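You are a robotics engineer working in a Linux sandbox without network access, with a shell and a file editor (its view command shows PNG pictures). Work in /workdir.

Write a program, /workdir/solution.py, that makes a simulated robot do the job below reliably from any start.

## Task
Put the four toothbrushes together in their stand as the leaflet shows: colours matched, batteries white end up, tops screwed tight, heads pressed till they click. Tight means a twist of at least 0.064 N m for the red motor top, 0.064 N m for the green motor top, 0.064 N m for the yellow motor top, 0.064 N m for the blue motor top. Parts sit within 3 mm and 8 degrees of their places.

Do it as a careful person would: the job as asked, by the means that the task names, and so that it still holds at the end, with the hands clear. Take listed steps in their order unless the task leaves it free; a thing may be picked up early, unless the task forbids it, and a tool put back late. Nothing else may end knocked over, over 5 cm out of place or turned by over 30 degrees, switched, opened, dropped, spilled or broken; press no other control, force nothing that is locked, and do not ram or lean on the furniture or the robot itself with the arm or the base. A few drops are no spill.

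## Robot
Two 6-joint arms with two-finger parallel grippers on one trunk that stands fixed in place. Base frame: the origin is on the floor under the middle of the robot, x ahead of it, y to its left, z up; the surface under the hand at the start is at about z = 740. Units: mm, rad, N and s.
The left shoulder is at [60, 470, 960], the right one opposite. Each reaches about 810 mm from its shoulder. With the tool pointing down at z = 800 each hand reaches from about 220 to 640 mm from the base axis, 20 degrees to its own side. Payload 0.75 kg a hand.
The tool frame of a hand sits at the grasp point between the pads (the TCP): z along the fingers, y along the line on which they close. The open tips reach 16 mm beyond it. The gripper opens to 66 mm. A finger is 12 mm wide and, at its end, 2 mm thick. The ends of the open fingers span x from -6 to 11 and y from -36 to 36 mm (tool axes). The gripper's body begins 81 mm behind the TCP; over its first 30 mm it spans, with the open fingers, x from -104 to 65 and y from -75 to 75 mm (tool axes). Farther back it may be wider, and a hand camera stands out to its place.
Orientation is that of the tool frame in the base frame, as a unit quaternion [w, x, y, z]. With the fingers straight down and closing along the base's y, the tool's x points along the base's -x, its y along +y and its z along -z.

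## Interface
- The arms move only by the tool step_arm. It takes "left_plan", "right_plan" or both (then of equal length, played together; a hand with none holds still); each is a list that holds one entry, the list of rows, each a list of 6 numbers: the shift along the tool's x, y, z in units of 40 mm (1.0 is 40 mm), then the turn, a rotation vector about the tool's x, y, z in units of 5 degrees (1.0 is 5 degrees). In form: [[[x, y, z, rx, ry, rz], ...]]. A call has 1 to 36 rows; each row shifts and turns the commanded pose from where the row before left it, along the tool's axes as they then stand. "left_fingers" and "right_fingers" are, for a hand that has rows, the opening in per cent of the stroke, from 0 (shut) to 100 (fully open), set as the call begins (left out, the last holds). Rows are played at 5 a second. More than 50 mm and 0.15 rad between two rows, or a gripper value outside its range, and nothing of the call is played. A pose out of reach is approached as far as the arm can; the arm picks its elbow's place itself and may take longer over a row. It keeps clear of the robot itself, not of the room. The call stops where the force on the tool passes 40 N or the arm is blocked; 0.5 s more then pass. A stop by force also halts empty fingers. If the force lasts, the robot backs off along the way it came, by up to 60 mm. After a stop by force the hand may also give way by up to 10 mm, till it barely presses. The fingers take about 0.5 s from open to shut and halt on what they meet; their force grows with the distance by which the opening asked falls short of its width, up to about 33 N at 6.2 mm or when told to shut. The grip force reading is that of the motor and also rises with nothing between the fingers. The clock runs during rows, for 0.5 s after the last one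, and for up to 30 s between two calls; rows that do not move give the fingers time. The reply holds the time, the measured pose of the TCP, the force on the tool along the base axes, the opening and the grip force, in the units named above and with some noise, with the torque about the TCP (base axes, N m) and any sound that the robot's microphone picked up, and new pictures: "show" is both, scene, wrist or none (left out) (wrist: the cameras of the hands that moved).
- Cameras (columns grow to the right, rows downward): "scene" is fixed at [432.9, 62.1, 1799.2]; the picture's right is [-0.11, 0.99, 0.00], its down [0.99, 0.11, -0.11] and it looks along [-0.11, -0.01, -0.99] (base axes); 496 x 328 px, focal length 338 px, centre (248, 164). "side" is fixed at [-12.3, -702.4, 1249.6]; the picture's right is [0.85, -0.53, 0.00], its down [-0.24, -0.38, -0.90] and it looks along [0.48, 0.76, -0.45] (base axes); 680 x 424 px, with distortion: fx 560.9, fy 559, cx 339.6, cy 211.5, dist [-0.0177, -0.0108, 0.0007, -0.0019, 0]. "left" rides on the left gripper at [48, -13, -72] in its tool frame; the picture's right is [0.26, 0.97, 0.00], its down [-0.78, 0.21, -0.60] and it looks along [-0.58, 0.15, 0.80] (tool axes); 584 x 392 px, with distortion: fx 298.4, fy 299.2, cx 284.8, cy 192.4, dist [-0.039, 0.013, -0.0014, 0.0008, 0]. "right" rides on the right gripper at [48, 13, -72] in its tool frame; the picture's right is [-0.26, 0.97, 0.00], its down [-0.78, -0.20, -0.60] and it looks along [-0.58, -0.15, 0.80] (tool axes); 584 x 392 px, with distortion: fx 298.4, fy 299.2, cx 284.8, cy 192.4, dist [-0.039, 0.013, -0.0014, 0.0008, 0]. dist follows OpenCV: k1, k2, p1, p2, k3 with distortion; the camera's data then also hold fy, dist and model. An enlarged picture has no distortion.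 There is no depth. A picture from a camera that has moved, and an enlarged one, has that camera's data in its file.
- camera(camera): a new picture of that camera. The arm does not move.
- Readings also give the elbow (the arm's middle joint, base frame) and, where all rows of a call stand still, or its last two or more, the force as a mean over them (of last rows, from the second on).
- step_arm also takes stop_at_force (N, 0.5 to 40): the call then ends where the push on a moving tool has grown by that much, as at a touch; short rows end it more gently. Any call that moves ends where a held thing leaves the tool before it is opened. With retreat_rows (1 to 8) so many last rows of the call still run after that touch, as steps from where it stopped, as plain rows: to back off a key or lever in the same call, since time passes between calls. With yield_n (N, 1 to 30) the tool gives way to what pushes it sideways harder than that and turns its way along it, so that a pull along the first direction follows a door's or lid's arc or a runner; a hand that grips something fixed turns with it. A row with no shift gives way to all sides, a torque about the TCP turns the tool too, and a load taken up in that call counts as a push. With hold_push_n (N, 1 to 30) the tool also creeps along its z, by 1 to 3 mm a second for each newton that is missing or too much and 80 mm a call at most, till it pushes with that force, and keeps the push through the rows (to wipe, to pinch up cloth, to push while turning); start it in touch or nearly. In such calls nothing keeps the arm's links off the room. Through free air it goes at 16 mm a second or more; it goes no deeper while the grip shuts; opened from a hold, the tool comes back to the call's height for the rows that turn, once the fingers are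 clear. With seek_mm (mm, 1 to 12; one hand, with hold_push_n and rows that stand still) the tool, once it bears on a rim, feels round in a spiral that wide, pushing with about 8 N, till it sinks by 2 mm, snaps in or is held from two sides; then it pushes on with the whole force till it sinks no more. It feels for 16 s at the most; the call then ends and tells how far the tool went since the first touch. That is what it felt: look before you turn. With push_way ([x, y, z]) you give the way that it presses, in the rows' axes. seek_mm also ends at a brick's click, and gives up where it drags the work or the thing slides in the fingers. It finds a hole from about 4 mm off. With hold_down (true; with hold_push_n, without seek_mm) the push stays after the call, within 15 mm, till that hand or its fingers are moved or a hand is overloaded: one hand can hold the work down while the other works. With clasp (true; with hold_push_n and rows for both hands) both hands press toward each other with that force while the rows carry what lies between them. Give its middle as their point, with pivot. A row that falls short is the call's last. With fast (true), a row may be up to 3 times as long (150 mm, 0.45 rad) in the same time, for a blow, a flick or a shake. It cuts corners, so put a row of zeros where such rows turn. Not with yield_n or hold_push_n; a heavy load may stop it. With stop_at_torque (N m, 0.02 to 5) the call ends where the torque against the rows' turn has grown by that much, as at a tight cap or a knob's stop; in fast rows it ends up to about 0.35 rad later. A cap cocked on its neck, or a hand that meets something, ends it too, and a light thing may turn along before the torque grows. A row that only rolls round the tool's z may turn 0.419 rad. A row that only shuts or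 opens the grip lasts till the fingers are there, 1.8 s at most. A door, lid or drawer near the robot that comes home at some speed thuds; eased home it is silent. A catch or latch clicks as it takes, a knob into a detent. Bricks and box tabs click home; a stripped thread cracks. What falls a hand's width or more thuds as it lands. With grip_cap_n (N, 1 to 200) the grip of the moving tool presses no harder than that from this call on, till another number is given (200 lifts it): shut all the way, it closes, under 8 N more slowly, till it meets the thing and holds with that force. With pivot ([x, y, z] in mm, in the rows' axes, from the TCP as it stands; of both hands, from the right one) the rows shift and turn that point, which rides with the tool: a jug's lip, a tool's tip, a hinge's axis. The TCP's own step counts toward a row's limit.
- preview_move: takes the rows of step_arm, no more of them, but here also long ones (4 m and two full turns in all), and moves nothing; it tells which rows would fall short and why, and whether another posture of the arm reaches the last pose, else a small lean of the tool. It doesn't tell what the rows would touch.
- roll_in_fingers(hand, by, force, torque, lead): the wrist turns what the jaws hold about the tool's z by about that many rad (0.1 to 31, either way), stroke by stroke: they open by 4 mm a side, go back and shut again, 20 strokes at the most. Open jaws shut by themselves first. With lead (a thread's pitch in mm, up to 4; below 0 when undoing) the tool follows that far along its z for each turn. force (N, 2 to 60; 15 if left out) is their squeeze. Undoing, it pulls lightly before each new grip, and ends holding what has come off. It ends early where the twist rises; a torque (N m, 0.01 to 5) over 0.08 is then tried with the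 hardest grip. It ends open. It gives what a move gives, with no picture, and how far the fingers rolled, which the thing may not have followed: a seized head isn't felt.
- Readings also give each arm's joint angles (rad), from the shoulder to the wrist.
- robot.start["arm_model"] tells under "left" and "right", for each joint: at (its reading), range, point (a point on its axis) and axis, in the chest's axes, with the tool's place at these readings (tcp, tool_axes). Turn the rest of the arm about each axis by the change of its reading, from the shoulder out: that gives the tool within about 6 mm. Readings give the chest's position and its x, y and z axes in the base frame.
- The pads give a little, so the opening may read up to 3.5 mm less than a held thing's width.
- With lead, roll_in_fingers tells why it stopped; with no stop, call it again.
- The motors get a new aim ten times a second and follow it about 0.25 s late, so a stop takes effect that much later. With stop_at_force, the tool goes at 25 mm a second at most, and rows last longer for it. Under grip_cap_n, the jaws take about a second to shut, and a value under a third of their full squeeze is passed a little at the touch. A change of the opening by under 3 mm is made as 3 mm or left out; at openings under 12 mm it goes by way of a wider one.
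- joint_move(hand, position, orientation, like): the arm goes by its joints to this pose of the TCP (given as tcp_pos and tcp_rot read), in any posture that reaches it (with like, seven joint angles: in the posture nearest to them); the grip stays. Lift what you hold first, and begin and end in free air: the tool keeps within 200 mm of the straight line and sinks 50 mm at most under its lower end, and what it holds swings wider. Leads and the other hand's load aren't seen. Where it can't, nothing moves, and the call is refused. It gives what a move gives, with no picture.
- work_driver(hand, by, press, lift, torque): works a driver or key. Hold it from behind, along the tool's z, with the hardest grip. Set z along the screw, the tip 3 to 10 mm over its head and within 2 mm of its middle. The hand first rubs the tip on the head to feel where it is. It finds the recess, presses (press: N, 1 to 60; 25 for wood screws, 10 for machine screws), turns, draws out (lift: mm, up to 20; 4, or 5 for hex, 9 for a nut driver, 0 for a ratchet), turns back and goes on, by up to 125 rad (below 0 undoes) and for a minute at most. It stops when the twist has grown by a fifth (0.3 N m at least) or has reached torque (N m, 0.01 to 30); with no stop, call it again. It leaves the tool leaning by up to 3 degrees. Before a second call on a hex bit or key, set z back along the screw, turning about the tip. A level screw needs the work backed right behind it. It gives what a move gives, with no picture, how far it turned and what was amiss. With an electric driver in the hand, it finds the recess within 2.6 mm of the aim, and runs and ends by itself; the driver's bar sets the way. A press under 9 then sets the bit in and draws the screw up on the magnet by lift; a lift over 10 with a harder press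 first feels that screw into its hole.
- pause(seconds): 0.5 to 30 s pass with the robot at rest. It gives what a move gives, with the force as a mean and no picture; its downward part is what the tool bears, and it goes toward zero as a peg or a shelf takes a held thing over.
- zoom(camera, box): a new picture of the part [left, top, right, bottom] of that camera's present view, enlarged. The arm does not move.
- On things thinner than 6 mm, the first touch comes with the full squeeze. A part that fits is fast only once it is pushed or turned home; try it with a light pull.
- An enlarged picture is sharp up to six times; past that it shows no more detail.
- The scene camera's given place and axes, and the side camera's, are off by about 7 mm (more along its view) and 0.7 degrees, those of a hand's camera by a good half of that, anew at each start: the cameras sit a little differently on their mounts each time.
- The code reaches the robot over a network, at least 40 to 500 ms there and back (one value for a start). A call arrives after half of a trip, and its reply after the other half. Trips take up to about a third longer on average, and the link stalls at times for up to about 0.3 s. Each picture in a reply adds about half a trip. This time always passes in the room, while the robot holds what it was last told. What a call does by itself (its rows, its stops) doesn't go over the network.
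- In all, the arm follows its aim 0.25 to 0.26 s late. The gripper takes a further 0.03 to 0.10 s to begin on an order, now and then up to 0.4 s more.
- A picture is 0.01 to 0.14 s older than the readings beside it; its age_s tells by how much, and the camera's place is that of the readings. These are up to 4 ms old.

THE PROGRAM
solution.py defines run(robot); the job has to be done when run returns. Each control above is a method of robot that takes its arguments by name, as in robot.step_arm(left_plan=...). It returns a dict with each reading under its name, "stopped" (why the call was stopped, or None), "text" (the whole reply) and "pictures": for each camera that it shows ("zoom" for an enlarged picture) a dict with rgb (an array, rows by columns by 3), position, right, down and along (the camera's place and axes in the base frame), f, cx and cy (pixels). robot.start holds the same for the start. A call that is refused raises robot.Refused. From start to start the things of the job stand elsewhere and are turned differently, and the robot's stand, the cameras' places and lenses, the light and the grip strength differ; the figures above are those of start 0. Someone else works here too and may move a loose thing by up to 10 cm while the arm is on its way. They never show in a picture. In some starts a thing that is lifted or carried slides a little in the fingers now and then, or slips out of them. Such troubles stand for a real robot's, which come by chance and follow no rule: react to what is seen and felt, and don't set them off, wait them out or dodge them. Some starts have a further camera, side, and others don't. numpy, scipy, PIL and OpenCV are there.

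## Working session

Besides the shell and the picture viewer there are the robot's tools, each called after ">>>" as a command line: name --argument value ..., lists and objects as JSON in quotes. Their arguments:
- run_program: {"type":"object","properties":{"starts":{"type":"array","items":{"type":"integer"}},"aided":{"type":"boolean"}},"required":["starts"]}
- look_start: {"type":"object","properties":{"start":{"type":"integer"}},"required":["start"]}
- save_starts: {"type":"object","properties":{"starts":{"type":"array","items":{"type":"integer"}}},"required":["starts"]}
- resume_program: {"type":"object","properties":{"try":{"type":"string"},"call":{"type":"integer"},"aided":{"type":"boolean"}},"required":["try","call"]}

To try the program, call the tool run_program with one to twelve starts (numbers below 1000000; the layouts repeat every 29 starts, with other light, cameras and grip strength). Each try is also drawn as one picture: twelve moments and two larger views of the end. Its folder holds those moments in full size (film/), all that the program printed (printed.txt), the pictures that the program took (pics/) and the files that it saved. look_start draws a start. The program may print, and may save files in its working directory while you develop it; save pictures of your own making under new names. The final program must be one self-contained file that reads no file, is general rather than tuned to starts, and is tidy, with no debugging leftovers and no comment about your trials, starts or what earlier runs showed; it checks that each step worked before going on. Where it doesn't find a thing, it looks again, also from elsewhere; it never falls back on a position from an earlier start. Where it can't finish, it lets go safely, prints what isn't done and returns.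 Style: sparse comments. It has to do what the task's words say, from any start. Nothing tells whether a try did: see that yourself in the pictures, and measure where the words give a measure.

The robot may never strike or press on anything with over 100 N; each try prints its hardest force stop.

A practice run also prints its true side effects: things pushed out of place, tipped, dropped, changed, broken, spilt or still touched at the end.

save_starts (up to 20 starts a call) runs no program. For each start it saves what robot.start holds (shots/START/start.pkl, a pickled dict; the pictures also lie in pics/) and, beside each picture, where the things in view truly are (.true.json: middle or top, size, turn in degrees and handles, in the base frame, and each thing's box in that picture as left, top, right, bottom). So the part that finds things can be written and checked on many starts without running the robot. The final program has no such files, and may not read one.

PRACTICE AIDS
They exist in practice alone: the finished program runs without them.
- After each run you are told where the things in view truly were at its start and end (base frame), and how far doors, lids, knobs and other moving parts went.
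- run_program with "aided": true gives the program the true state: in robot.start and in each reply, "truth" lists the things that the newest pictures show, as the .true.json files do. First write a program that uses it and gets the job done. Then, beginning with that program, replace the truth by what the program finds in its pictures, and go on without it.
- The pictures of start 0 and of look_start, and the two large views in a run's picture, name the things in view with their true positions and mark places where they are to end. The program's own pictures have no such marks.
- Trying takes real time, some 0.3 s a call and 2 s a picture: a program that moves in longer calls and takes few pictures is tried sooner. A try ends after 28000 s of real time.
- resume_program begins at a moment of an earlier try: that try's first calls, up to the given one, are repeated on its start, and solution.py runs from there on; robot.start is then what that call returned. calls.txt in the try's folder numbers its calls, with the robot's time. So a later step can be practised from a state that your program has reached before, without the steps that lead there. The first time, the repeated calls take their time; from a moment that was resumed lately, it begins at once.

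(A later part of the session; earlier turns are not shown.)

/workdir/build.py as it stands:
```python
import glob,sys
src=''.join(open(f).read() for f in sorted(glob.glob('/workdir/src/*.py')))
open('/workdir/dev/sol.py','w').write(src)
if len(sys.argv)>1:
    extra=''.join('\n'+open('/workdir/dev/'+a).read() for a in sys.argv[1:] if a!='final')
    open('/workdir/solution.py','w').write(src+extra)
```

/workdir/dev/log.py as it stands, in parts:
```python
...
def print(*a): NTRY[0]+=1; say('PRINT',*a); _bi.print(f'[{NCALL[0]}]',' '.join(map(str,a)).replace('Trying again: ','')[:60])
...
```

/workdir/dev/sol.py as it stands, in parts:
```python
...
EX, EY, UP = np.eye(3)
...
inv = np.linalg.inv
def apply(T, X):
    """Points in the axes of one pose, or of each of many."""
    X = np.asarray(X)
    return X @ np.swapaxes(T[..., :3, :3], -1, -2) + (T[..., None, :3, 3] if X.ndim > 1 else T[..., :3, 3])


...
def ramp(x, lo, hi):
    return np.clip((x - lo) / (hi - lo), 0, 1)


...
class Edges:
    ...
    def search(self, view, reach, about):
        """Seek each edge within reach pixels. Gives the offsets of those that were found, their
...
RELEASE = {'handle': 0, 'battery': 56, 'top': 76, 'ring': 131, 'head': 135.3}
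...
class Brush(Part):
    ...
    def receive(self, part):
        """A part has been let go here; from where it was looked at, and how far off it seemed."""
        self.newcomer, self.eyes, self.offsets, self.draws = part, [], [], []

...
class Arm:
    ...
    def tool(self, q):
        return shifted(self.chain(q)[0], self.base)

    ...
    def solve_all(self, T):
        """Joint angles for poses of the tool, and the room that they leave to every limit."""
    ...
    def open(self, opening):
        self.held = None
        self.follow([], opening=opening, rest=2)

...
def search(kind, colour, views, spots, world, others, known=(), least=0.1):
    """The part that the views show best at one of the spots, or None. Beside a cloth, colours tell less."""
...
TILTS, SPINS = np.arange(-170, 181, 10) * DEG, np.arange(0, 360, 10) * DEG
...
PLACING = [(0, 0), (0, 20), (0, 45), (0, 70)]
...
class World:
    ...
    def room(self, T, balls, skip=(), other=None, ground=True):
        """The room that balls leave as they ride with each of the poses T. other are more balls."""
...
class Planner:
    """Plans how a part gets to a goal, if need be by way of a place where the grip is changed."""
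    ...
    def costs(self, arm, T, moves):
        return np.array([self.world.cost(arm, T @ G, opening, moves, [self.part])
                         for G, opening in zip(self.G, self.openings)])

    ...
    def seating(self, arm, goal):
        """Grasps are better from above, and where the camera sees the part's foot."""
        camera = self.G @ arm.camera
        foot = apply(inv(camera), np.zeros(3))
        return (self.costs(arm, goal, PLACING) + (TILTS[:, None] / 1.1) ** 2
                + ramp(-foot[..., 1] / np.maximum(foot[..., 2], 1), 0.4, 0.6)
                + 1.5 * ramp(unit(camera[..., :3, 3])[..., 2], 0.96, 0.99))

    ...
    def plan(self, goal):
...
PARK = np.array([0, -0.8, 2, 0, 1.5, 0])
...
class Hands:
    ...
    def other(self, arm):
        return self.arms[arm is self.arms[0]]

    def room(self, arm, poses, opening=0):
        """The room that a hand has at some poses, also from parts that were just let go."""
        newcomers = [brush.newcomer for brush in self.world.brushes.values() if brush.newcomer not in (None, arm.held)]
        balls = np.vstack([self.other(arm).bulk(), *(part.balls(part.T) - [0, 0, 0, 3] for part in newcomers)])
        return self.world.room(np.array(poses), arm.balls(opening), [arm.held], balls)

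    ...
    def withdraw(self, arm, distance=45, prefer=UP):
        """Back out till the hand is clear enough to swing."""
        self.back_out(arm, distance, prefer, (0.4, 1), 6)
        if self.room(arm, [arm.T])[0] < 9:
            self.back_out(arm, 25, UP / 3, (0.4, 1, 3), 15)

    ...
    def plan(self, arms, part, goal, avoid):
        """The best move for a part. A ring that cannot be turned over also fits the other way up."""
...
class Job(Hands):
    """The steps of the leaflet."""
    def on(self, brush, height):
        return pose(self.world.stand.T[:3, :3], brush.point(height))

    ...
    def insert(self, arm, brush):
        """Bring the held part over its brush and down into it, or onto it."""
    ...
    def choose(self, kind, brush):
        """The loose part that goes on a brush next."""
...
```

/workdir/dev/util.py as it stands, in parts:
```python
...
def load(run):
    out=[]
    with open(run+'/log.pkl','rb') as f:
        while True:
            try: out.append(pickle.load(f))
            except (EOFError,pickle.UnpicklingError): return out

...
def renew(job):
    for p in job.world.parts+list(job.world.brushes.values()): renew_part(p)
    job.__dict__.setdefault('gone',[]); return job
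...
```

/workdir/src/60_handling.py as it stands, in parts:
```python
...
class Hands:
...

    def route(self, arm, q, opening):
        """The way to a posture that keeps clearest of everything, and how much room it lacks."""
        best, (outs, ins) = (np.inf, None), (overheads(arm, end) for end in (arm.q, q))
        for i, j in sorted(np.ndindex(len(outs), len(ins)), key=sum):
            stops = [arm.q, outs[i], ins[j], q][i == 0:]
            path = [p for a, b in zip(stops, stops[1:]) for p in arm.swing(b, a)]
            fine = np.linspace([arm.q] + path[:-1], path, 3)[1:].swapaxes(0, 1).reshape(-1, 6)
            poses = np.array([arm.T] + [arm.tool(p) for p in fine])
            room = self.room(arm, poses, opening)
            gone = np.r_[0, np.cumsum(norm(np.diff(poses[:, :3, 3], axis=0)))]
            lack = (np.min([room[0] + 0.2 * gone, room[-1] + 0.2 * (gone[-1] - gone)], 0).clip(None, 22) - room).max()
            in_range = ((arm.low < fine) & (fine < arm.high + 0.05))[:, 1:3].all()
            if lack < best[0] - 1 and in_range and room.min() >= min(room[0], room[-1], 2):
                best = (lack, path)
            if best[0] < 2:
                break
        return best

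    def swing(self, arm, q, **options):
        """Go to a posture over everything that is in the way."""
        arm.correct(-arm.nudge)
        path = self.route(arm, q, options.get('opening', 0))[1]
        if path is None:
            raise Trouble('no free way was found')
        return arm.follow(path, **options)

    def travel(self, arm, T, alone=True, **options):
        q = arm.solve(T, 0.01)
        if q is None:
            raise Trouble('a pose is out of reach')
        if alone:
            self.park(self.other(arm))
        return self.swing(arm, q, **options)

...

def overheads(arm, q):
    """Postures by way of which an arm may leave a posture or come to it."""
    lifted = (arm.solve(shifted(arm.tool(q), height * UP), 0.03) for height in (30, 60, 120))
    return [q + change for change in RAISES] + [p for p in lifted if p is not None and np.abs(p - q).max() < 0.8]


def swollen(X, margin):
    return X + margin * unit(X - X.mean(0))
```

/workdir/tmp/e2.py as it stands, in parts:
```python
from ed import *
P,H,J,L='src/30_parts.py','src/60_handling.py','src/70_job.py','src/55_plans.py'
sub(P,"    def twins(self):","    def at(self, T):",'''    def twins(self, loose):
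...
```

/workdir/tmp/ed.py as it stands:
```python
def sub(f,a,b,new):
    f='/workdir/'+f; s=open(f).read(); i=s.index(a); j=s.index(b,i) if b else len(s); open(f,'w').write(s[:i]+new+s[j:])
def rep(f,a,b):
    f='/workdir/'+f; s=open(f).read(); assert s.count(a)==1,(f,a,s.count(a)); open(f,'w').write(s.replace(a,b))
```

```bash
cd /workdir && python3 - <<'E'
import sys; sys.path.insert(0,'tmp')
from ed import *
o=open('tmp/src_042/60_handling.py').read()
old=o[o.index('    def swing(self, arm, q, **options):'):o.index('    def travel(')]
sub('src/60_handling.py','    def route(self, arm, q, opening):','    def travel(',old)
sub('src/60_handling.py','def overheads(arm, q):','def swollen','')
E
diff -r tmp/src_042 src; python3 build.py; for a in "168 630 652" "169 700 718" "170 770 824" "173 772 788"; do set -- $a; echo "--- $1"; ./lv 043_start$1 $2 $3 "view\|align\|draw way" | cut -c1-170; done
```

```text
diff -r tmp/src_042/60_handling.py src/60_handling.py
32c32,35
<         return self.world.room(np.array(poses), arm.balls(opening), [arm.held], self.other(arm).bulk())
---
>         """The room that a hand has at some poses, also from parts that were just let go."""
>         newcomers = [brush.newcomer for brush in self.world.brushes.values() if brush.newcomer not in (None, arm.held)]
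>         balls = np.vstack([self.other(arm).bulk(), *(part.balls(part.T) - [0, 0, 0, 3] for part in newcomers)])
>         return self.world.room(np.array(poses), arm.balls(opening), [arm.held], balls)
diff -r tmp/src_042/70_job.py src/70_job.py
273c273
<         self.withdraw(arm, distance=55)
---
>         self.withdraw(arm, distance=55, prefer=20 * UP)
--- 168
[633 1499s]  settle [-0.7 -0.3  0.2] n 1 bend 0.72
[634 1501s]  closed 24.70 15.70
[637 1504s]  top z 0.20 [0.71] 
[641 1514s] plan red top left cost 15.14 take 50 give 50 open 32.00 tip s 28.07 
[641 1514s] plan red top left cost 15.14 take 50 give 50 open 32.00 tip s 28.07 
[641 1514s] === MOUNT top red brush
[641 1514s]  plan red top left cost 15.14 take 50 give 50 open 32.00 tip s 28.07 
[644 1527s]  measure red top True moved [-0.2 -1.   1.3] tilt 89 nudge [-0.7 -0.4  0.2] [0.85, 0.85, 0.54, 0.85, 0.31, 0.87, 0.85, 0.24] 
[644 1527s]  plan red top left cost 13.26 take -80 give -80 open 32.00 tip s 29.48 
[647 1538s]  measure red top True moved [-0.9  1.6 -0.4] tilt 88 nudge [ 0.   0.  -0.3] [0.88, 0.3, 0.14, 0.88, 0.88, 0.88, 0.88, 0.44] 
[647 1538s]  plan red top left cost 12.97 take 40 give 40 open 32.00 tip s 27.70 
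[649 1548s]  measure red top True moved [ 0.2 -1.6  1.7] tilt 89 nudge [-0.8 -0.6  0.1] [0.83, 0.84, 0.84, 0.83, 0.31, 0.86, 0.83, 0.06] 
[649 1548s]  plan red top left cost 12.22 take 40 give 40 open 32.00 tip s 27.70 
[649 1548s]   !! settle the straight way is out of reach
[649 1548s]  !! mount the straight way is out of reach
[649 1548s] PRINT Trying again: the straight way is out of reach.
[649 1548s] let_go
[649 1548s] === MOUNT top red brush
[649 1548s]  plan red top left cost 12.92 take -70 give -70 open 32.00 tip s 28.97 
[651 1557s]  measure red top True moved [-1.5  1.5 -1.9] tilt 89 nudge [ 0.   0.  -0.4] [0.77, 0.27, 0.14, 0.09, 0.85, 0.85, 0.85, 0.85] 
[651 1557s]  plan red top left cost 14.13 take -80 give -80 open 36.00 tip s 28.96 
[652 1560s]  settle [0.2 1.5 0.9] n 1 bend 1.39
--- 169
[703 1502s]    held True foot [-0.1  0.4  0.2] turn [ 0.7  0.1 -0. ] [0.84] [0.74, 0.84] 
[707 1506s]    settle [ 0.8  0.1 -0.4] n 4 bend 0.49
[709 1510s]    bear 2.50  moved [-0.1 -0.4  0. ] foot [ -0.6   0.2 151.1] F [-5.4, -3.8, 3.2] Tq [0.06, -0.23, -0.09]
[710 1527s]     > ['the right tool went since the first touch: [-2.7, 2.9, -0.1]']
[710 1527s]    bear 4 3 moved [-2.4  3.5 -0.4] foot [ -2.9   3.9 150.7] F [-6.1, -5.8, 4.8] Tq [0.15, -0.24, -0.05]
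[711 1528s]    !! offer the blue ring does not go in
[714 1536s]   offer
[715 1541s]    watch left from [-138.  129.  113.]
[716 1541s]    held True foot [ 0.8 -1.   1.6] turn [ 2.3 -1.6 -0.1] [0.81] [0.81, 0.5] 
[716 1541s]    !! offer the blue ring has slid too far in the fingers
[716 1541s]   !! insert the blue ring has slid too far in the fingers
[716 1541s]  !! mount the blue ring has slid too far in the fingers
[716 1541s] PRINT Trying again: the blue ring has slid too far in the fingers.
[716 1541s] let_go
[716 1541s]  put_away
[716 1541s]   set_down
[718 1554s]    held True foot [ 0.1  0.  -0. ] turn [ 0.8 -0.8  0. ] [0.88] [0.88] 
--- 170
[772 1628s]   chamfer 0.002 slant 15 
[772 1628s]  measure blue ring True moved [-2.5  1.3  0. ] tilt 0 nudge [0.  0.  1.8] [0.73, 0.58, 0.51, 0.69, 0.63, 0.68, 0.65, 0.5] 
[772 1628s]  plan blue ring right cost 3.83 take -10 give -10 open 26.80 tip s 3.43 
[773 1631s]  settle [-1.2  0.7  4.6] n 1 bend 1.13
[775 1633s]  settle [-0.1  0.9  1.5] n 2 bend 1.12
[778 1636s]  settle [-0.5  0.   1. ] n 3 bend 1.13
[779 1637s]  closed 15.60 33.20
[780 1639s]  insert
[781 1642s]   offer
[782 1648s]    watch left from [-49. 181.  31.]
[783 1648s]    held True foot [2.9 1.9 2.4] turn [ 13.5 -35.9   0.3] [0.39, 0.46, 0.48, 0.52, 0.38, 0.43, 0.51, 0.39, 0.43] [0.48, 0.07] 
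[783 1648s]    !! offer the blue ring has slid too far in the fingers
[783 1648s]   !! insert the blue ring has slid too far in the fingers
[783 1648s]  !! mount the blue ring has slid too far in the fingers
[783 1648s] PRINT Trying again: the blue ring has slid too far in the fingers.
[783 1648s] let_go
[783 1648s]  put_away
[783 1648s]   set_down
[785 1658s]    held True foot [-1.1  0.5 -0.9] turn [12.8 10.6 -0.2] [0.68] [0.68] 
[786 1658s]    held True foot [-0.3  0.7  1.4] turn [6.6 8.1 0.8] [0.76] [0.76] 
[789 1663s]    bear 1.50  moved [-0.   0.  -5.2] foot [ -43.8 -220.5   -5. ] F [2.2, 0.0, 3.2] Tq [0.0, 0.22, -0.01]
[791 1666s] === MOUNT ring blue brush
[791 1666s]  survey
[812 1714s]  found 8 of 8 head[ 552 -224  785]t0 head[ 552 -165  785]t0 head[560 245 785]t0 head[545 188 785]t1 blue ring[ 428 -302  754]t0 yellow ring[ 354 -325  748]t92
[812 1714s]  plan blue ring right cost 4.11 take -10 give -10 open 26.80 tip s 3.43 
[814 1730s]   chamfer 0.001 slant 6 
[814 1730s]  measure blue ring True moved [2.5 0.6 1. ] tilt 7 nudge [0.  0.  3.6] [0.85, 0.78, 0.78, 0.12, 0.83, 0.08, 0.82, 0.92] 
[814 1730s]  plan blue ring right cost 3.72 take -10 give -10 open 26.80 tip s 3.43 
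[815 1733s]  settle [0.1 0.6 0.2] n 1 bend 1.53
[816 1734s]  settle [0.6 0.6 1.6] n 1 bend 1.54
[817 1735s]  settle [0.6 0.4 0.4] n 1 bend 1.55
[818 1737s]  closed 15.60 33.00
[819 1738s]  insert
[820 1745s]   offer
[821 1750s]    watch left from [-48. 182.  32.]
[822 1750s]    held True foot [1.9 0.6 3.2] turn [  3.4 -10.    0. ] [0.64] [0.64, 0.36] 
[822 1750s]    !! offer the blue ring has slid too far in the fingers
[822 1750s]   !! insert the blue ring has slid too far in the fingers
[822 1750s]  !! mount the blue ring has slid too far in the fingers
[822 1750s] PRINT Trying again: the blue ring has slid too far in the fingers.
[822 1750s] let_go
[822 1750s]  put_away
[822 1750s]   set_down
[824 1760s]    held True foot [-0.3  0.2 -0.5] turn [-0.1  0.8  0. ] [0.74] [0.74] 
--- 173
[775 1849s]    held True foot [ 1.   0.7 -0.2] turn [ 0.2 -0.3 -0.1] [0.8] [0.7, 0.83] 
[777 1852s]    settle [ 0.3  0.6 -1.8] n 2 bend 0.48
[779 1857s]    bear 2.50  moved [ 1.7  1.1 -0.5] foot [  1.3  -0.1 150.8] F [11.2, 10.2, 13.7] Tq [-0.08, 0.14, 0.07]
[780 1874s]     > ['the right tool went since the first touch: [-3.8, -0.8, 0.3]']
[780 1874s]    bear 4 3 moved [-4.2 -0.7  0.5] foot [ -2.9  -0.9 151.3] F [-12.4, -10.8, -2.3] Tq [0.21, -0.15, 0.0]
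[781 1875s]    !! offer the blue ring does not go in
[784 1883s]   offer
[785 1890s]    watch left from [-171.  115.   81.]
[786 1890s]    held True foot [ 1.3 -0.9  1.3] turn [ 2.2 -1.2 -0.1] [0.81] [0.84, 0.33] 
[786 1890s]    !! offer the blue ring has slid too far in the fingers
[786 1890s]   !! insert the blue ring has slid too far in the fingers
[786 1890s]  !! mount the blue ring has slid too far in the fingers
[786 1890s] PRINT Trying again: the blue ring has slid too far in the fingers.
[786 1890s] let_go
[786 1890s]  put_away
[786 1890s]   set_down
```

```bash
cd /workdir/dev; cat > ../tmp/bend.py <<'E'
import sys,glob,re,collections
import numpy as np
R=collections.defaultdict(list)
for d in sorted(sum((glob.glob(f'/workdir/runs/{a}_start*') for a in sys.argv[1:]),[])):
    txt=open(d+'/log.txt').read()
    for blk in re.split(r'=== ',txt)[1:]:
        h=blk.split('\n')[0].split()
        if h[0]!='MOUNT' or 'insert' not in blk: continue
        pre,post=blk.split(' insert',1)
        pl=re.findall(r'plan .*? (left|right) cost \S+ take (\S+) give (\S+)',pre)[-1]
        post=post.split('let_go')[0]
        b=re.search(r'bend (\S+)',post)
        nb=len(re.findall(r' bear ',post))
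        R[h[1]].append((float(b[1]) if b else np.nan,nb,'!! mount' in post,h[2],pl[0],int(pl[2]),d[-3:]))
for k,v in R.items():
    print(k,end=': ')
    for lo,hi in ((0,.5),(.5,.6),(.6,.7),(.7,.85),(.85,3)):
        s=[x for x in v if lo<=x[0]<hi]
        if s: print(f'[{lo}-{hi}] n{len(s)} bears {np.mean([x[1] for x in s]):.2f} fail {sum(x[2] for x in s)};',end=' ')
    print('nan',sum(np.isnan(x[0]) for x in v))
print(collections.Counter((x[3],x[4],x[5]) for x in R['ring']))
print([x for x in R['ring'] if x[1]>2 or x[2]])
E
python3 ../tmp/bend.py 038 041 043
```

```text
handle: [0.6-0.7] n4 bears 1.00 fail 0; [0.7-0.85] n23 bears 1.26 fail 1; [0.85-3] n102 bears 1.30 fail 4; nan 0
battery: [0.6-0.7] n1 bears 1.00 fail 0; [0.7-0.85] n15 bears 1.13 fail 0; [0.85-3] n108 bears 1.02 fail 0; nan 0
top: [0.85-3] n123 bears 1.33 fail 3; nan 0
ring: [0-0.5] n3 bears 2.00 fail 1; [0.5-0.6] n5 bears 2.40 fail 1; [0.6-0.7] n8 bears 1.88 fail 0; [0.7-0.85] n42 bears 1.26 fail 0; [0.85-3] n65 bears 1.63 fail 1; nan 4
head: [0.5-0.6] n5 bears 1.00 fail 0; [0.6-0.7] n18 bears 1.06 fail 0; [0.7-0.85] n56 bears 1.30 fail 1; [0.85-3] n41 bears 1.05 fail 1; nan 0
Counter({('yellow', 'right', 20): 20, ('green', 'left', 20): 16, ('blue', 'right', 10): 12, ('red', 'left', 10): 12, ('blue', 'right', -10): 11, ('red', 'left', -10): 9, ('blue', 'right', 20): 8, ('red', 'left', 0): 6, ('green', 'left', -10): 5, ('green', 'left', 10): 4, ('yellow', 'right', 30): 3, ('green', 'left', 0): 2, ('yellow', 'right', -60): 2, ('blue', 'left', 10): 1, ('red', 'left', -70): 1, ('green', 'left', -70): 1, ('blue', 'right', 0): 1, ('green', 'left', -20): 1, ('yellow', 'right', -10): 1, ('blue', 'right', -90): 1, ('blue', 'right', -70): 1, ('red', 'left', 20): 1, ('yellow', 'right', 10): 1, ('green', 'left',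 -80): 1, ('yellow', 'left', 20): 1, ('green', 'left', 50): 1, ('red', 'left', -50): 1, ('green', 'left', 40): 1, ('yellow', 'right', 50): 1, ('yellow', 'right', 60): 1})
[(0.56, 5, False, 'blue', 'right', -10, '140'), (0.7, 3, False, 'yellow', 'right', 20, '143'), (1.29, 7, False, 'red', 'left', 10, '149'), (0.68, 3, False, 'yellow', 'right', 20, '150'), (0.89, 3, False, 'red', 'left', 10, '154'), (0.92, 3, False, 'yellow', 'right', -10, '155'), (0.69, 3, False, 'yellow', 'right', 20, '156'), (1.64, 12, True, 'blue', 'right', -90, '157'), (1.45, 4, False, 'blue', 'right', -70, '157'), (nan, 0, True, 'green', 'left', -10, '157'), (0.97, 3, False, 'yellow', 'left', 20, '158'), (0.73, 3, False, 'yellow', 'right', 20, '160'), (nan, 0, True, 'green', 'left', 20, '161'), (1.0, 3, False, 'blue', 'right', 20, '163'), (1.1, 3, False, 'green', 'left', 10, '164'), (0.93, 5, False, 'yellow', 'right', 30, '164'), (0.92, 3, False, 'green', 'left', 40, '165'), (0.86, 3, False, 'red', 'left', 10, '167'), (0.69, 3, False, 'yellow', 'right', 20, '167'), (0.51, 4, True, 'blue', 'right', -10, '169'), (nan, 0, True, 'blue', 'right', -10, '170'), (nan, 0, True, 'blue', 'right', -10, '170'), (0.83, 3, False, 'red', 'left', 10, '171'), (0.74, 3, False, 'yellow', 'right', 20, '171'), (0.72, 3, False, 'yellow', 'right', 20, '172'), (0.45, 4, True, 'blue', 'right', -10, '173'), (0.92, 3, False, 'red', 'left', 10, '173')]
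```

```bash
cd /workdir && python3 - <<'E'
import sys; sys.path.insert(0,'tmp')
from ed import *
rep('src/55_plans.py','''        """Grasps are better from above, and where the camera sees the part's foot."""
        camera = self.G @ arm.camera
        foot = apply(inv(camera), np.zeros(3))
        return (self.costs(arm, goal, PLACING) + (TILTS[:, None] / 1.1) ** 2
''','''        """Grasps are better from above, with the elbow well bent, and where the camera sees the part's foot."""
        camera, elbow = self.G @ arm.camera, arm.solve_all(goal @ self.G)[0][..., 2]
        foot = apply(inv(camera), np.zeros(3))
        return (self.costs(arm, goal, PLACING) + (TILTS[:, None] / 1.1) ** 2 + 1.5 * ramp(elbow, 0.85, 0.65)
''')
E
python3 build.py log.py; python3 dev/names.py dev/sol.py | tail -1; cd dev; export OMP_NUM_THREADS=1 OPENBLAS_NUM_THREADS=1; cat > ../tmp/smoke3.py <<'E'
import sys; sys.path.insert(0,'/workdir/dev')
from util import *
import re
for S in (169,171,173):
    run=f'/workdir/runs/043_start{S}'
    L={x['n']:x['r'] for x in load(run) if x['kind']=='call' and 'left_tcp_pos' in x['r']}
    txt=open(run+'/log.txt').read(); out=[]
    tags=[(int(m[1]),m[2],m[3]) for m in re.finditer(r'\[(\d+) \d+s\] === MOUNT (\w+) (\w+)',txt)]
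    for s,kind,c in tags:
        job=Job.__new__(Job); job.__dict__.update(pickle.load(open(f'{run}/state_{s}.pkl','rb'))); renew(job)
        if job.stale: continue
        job.link.readings=L[max(n for n in L if n<=s)]; b=job.world.brushes[c]
        p=job.choose(kind,b); goal=job.on(b,RELEASE[kind]); m=Planner(job.world,job.arms,p).plan(goal)
        if not m.final: continue
        a=m.arm; o=job.other(a); o.q=PARK; o.T=o.tool(PARK)
        a.T=goal@m.give; a.q=a.solve_all(a.T)[0]; p.T=goal; job.world.parts.remove(p); b.receive(p)
        job.link.readings=dict(job.link.readings,**{a.side+'_gripper_width':m.opening}); legs=[]
        def follow(path):
            T=a.tool(path[-1]); legs.append((T[:3,3]-a.T[:3,3]).round().astype(int)); a.T,a.q=T,path[-1]
        a.follow=follow; bend=a.q[2]-.19
        job.withdraw(a,55,20*UP)
        out.append(f"{kind[:2]}{c[0]} {bend:.2f} {legs[0] if legs[0][2]<55 else ''}{legs[1] if legs[1:] else ''} {job.room(a,[a.T])[0]:.0f};")
    print(S,*out)
E
python3 ../tmp/smoke3.py
```

```text
long lines 0 lines 2365
169 hab 0.99  23; har 1.03  23; hag 0.89  22; hay 0.84  22; bab 0.96  25; bar 1.00  25; bag 0.96  25; bay 0.92  25; tob 0.95  16; tor 1.58  14; tog 1.28  16; toy 1.22  16; rib 0.85  25; rib 0.84  25; rir 0.89  25; rig 0.92  25; riy 0.82  25; heb 0.78 [ 0  0 25] 23; her 0.86 [ 0  0 25] 23; heg 0.81 [ 0  0 25] 22; hey 0.73 [ 0  0 25] 22;
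171 hab 0.96  23; har 1.00  23; hag 0.66  23; hay 0.80  22; bab 0.93  25; bar 0.97  25; bag 1.21  25; bay 0.87  25; tob 0.92  16; tor 1.60  16; tog 0.85  16; toy 1.29  16; rib 1.11  25; rir 0.90  25; rig 0.86  25; riy 0.80  25; heb 0.75 [ 0  0 25] 23; her 0.82 [ 0  0 25] 23; heg 0.76 [ 0  0 25] 22; hey 0.68 [ 0  0 25] 22;
173 hab 0.97  23; har 1.03  23; hag 0.88  22; hay 0.82  22; bab 0.94  25; bar 1.55  25; bag 0.94  25; bay 0.89  25; tob 0.92  16; tor 1.26  16; tog 0.83  16; toy 1.01  16; rib 0.83  25; rib 0.86  25; rir 0.91  25; rig 0.88  25; riy 0.80  25; heb 0.76 [ 9  4 23] 21; her 0.84 [ 0  0 25] 23; heg 0.79 [ 0  0 25] 22; hey 0.69 [ 0  0 25] 22;
```

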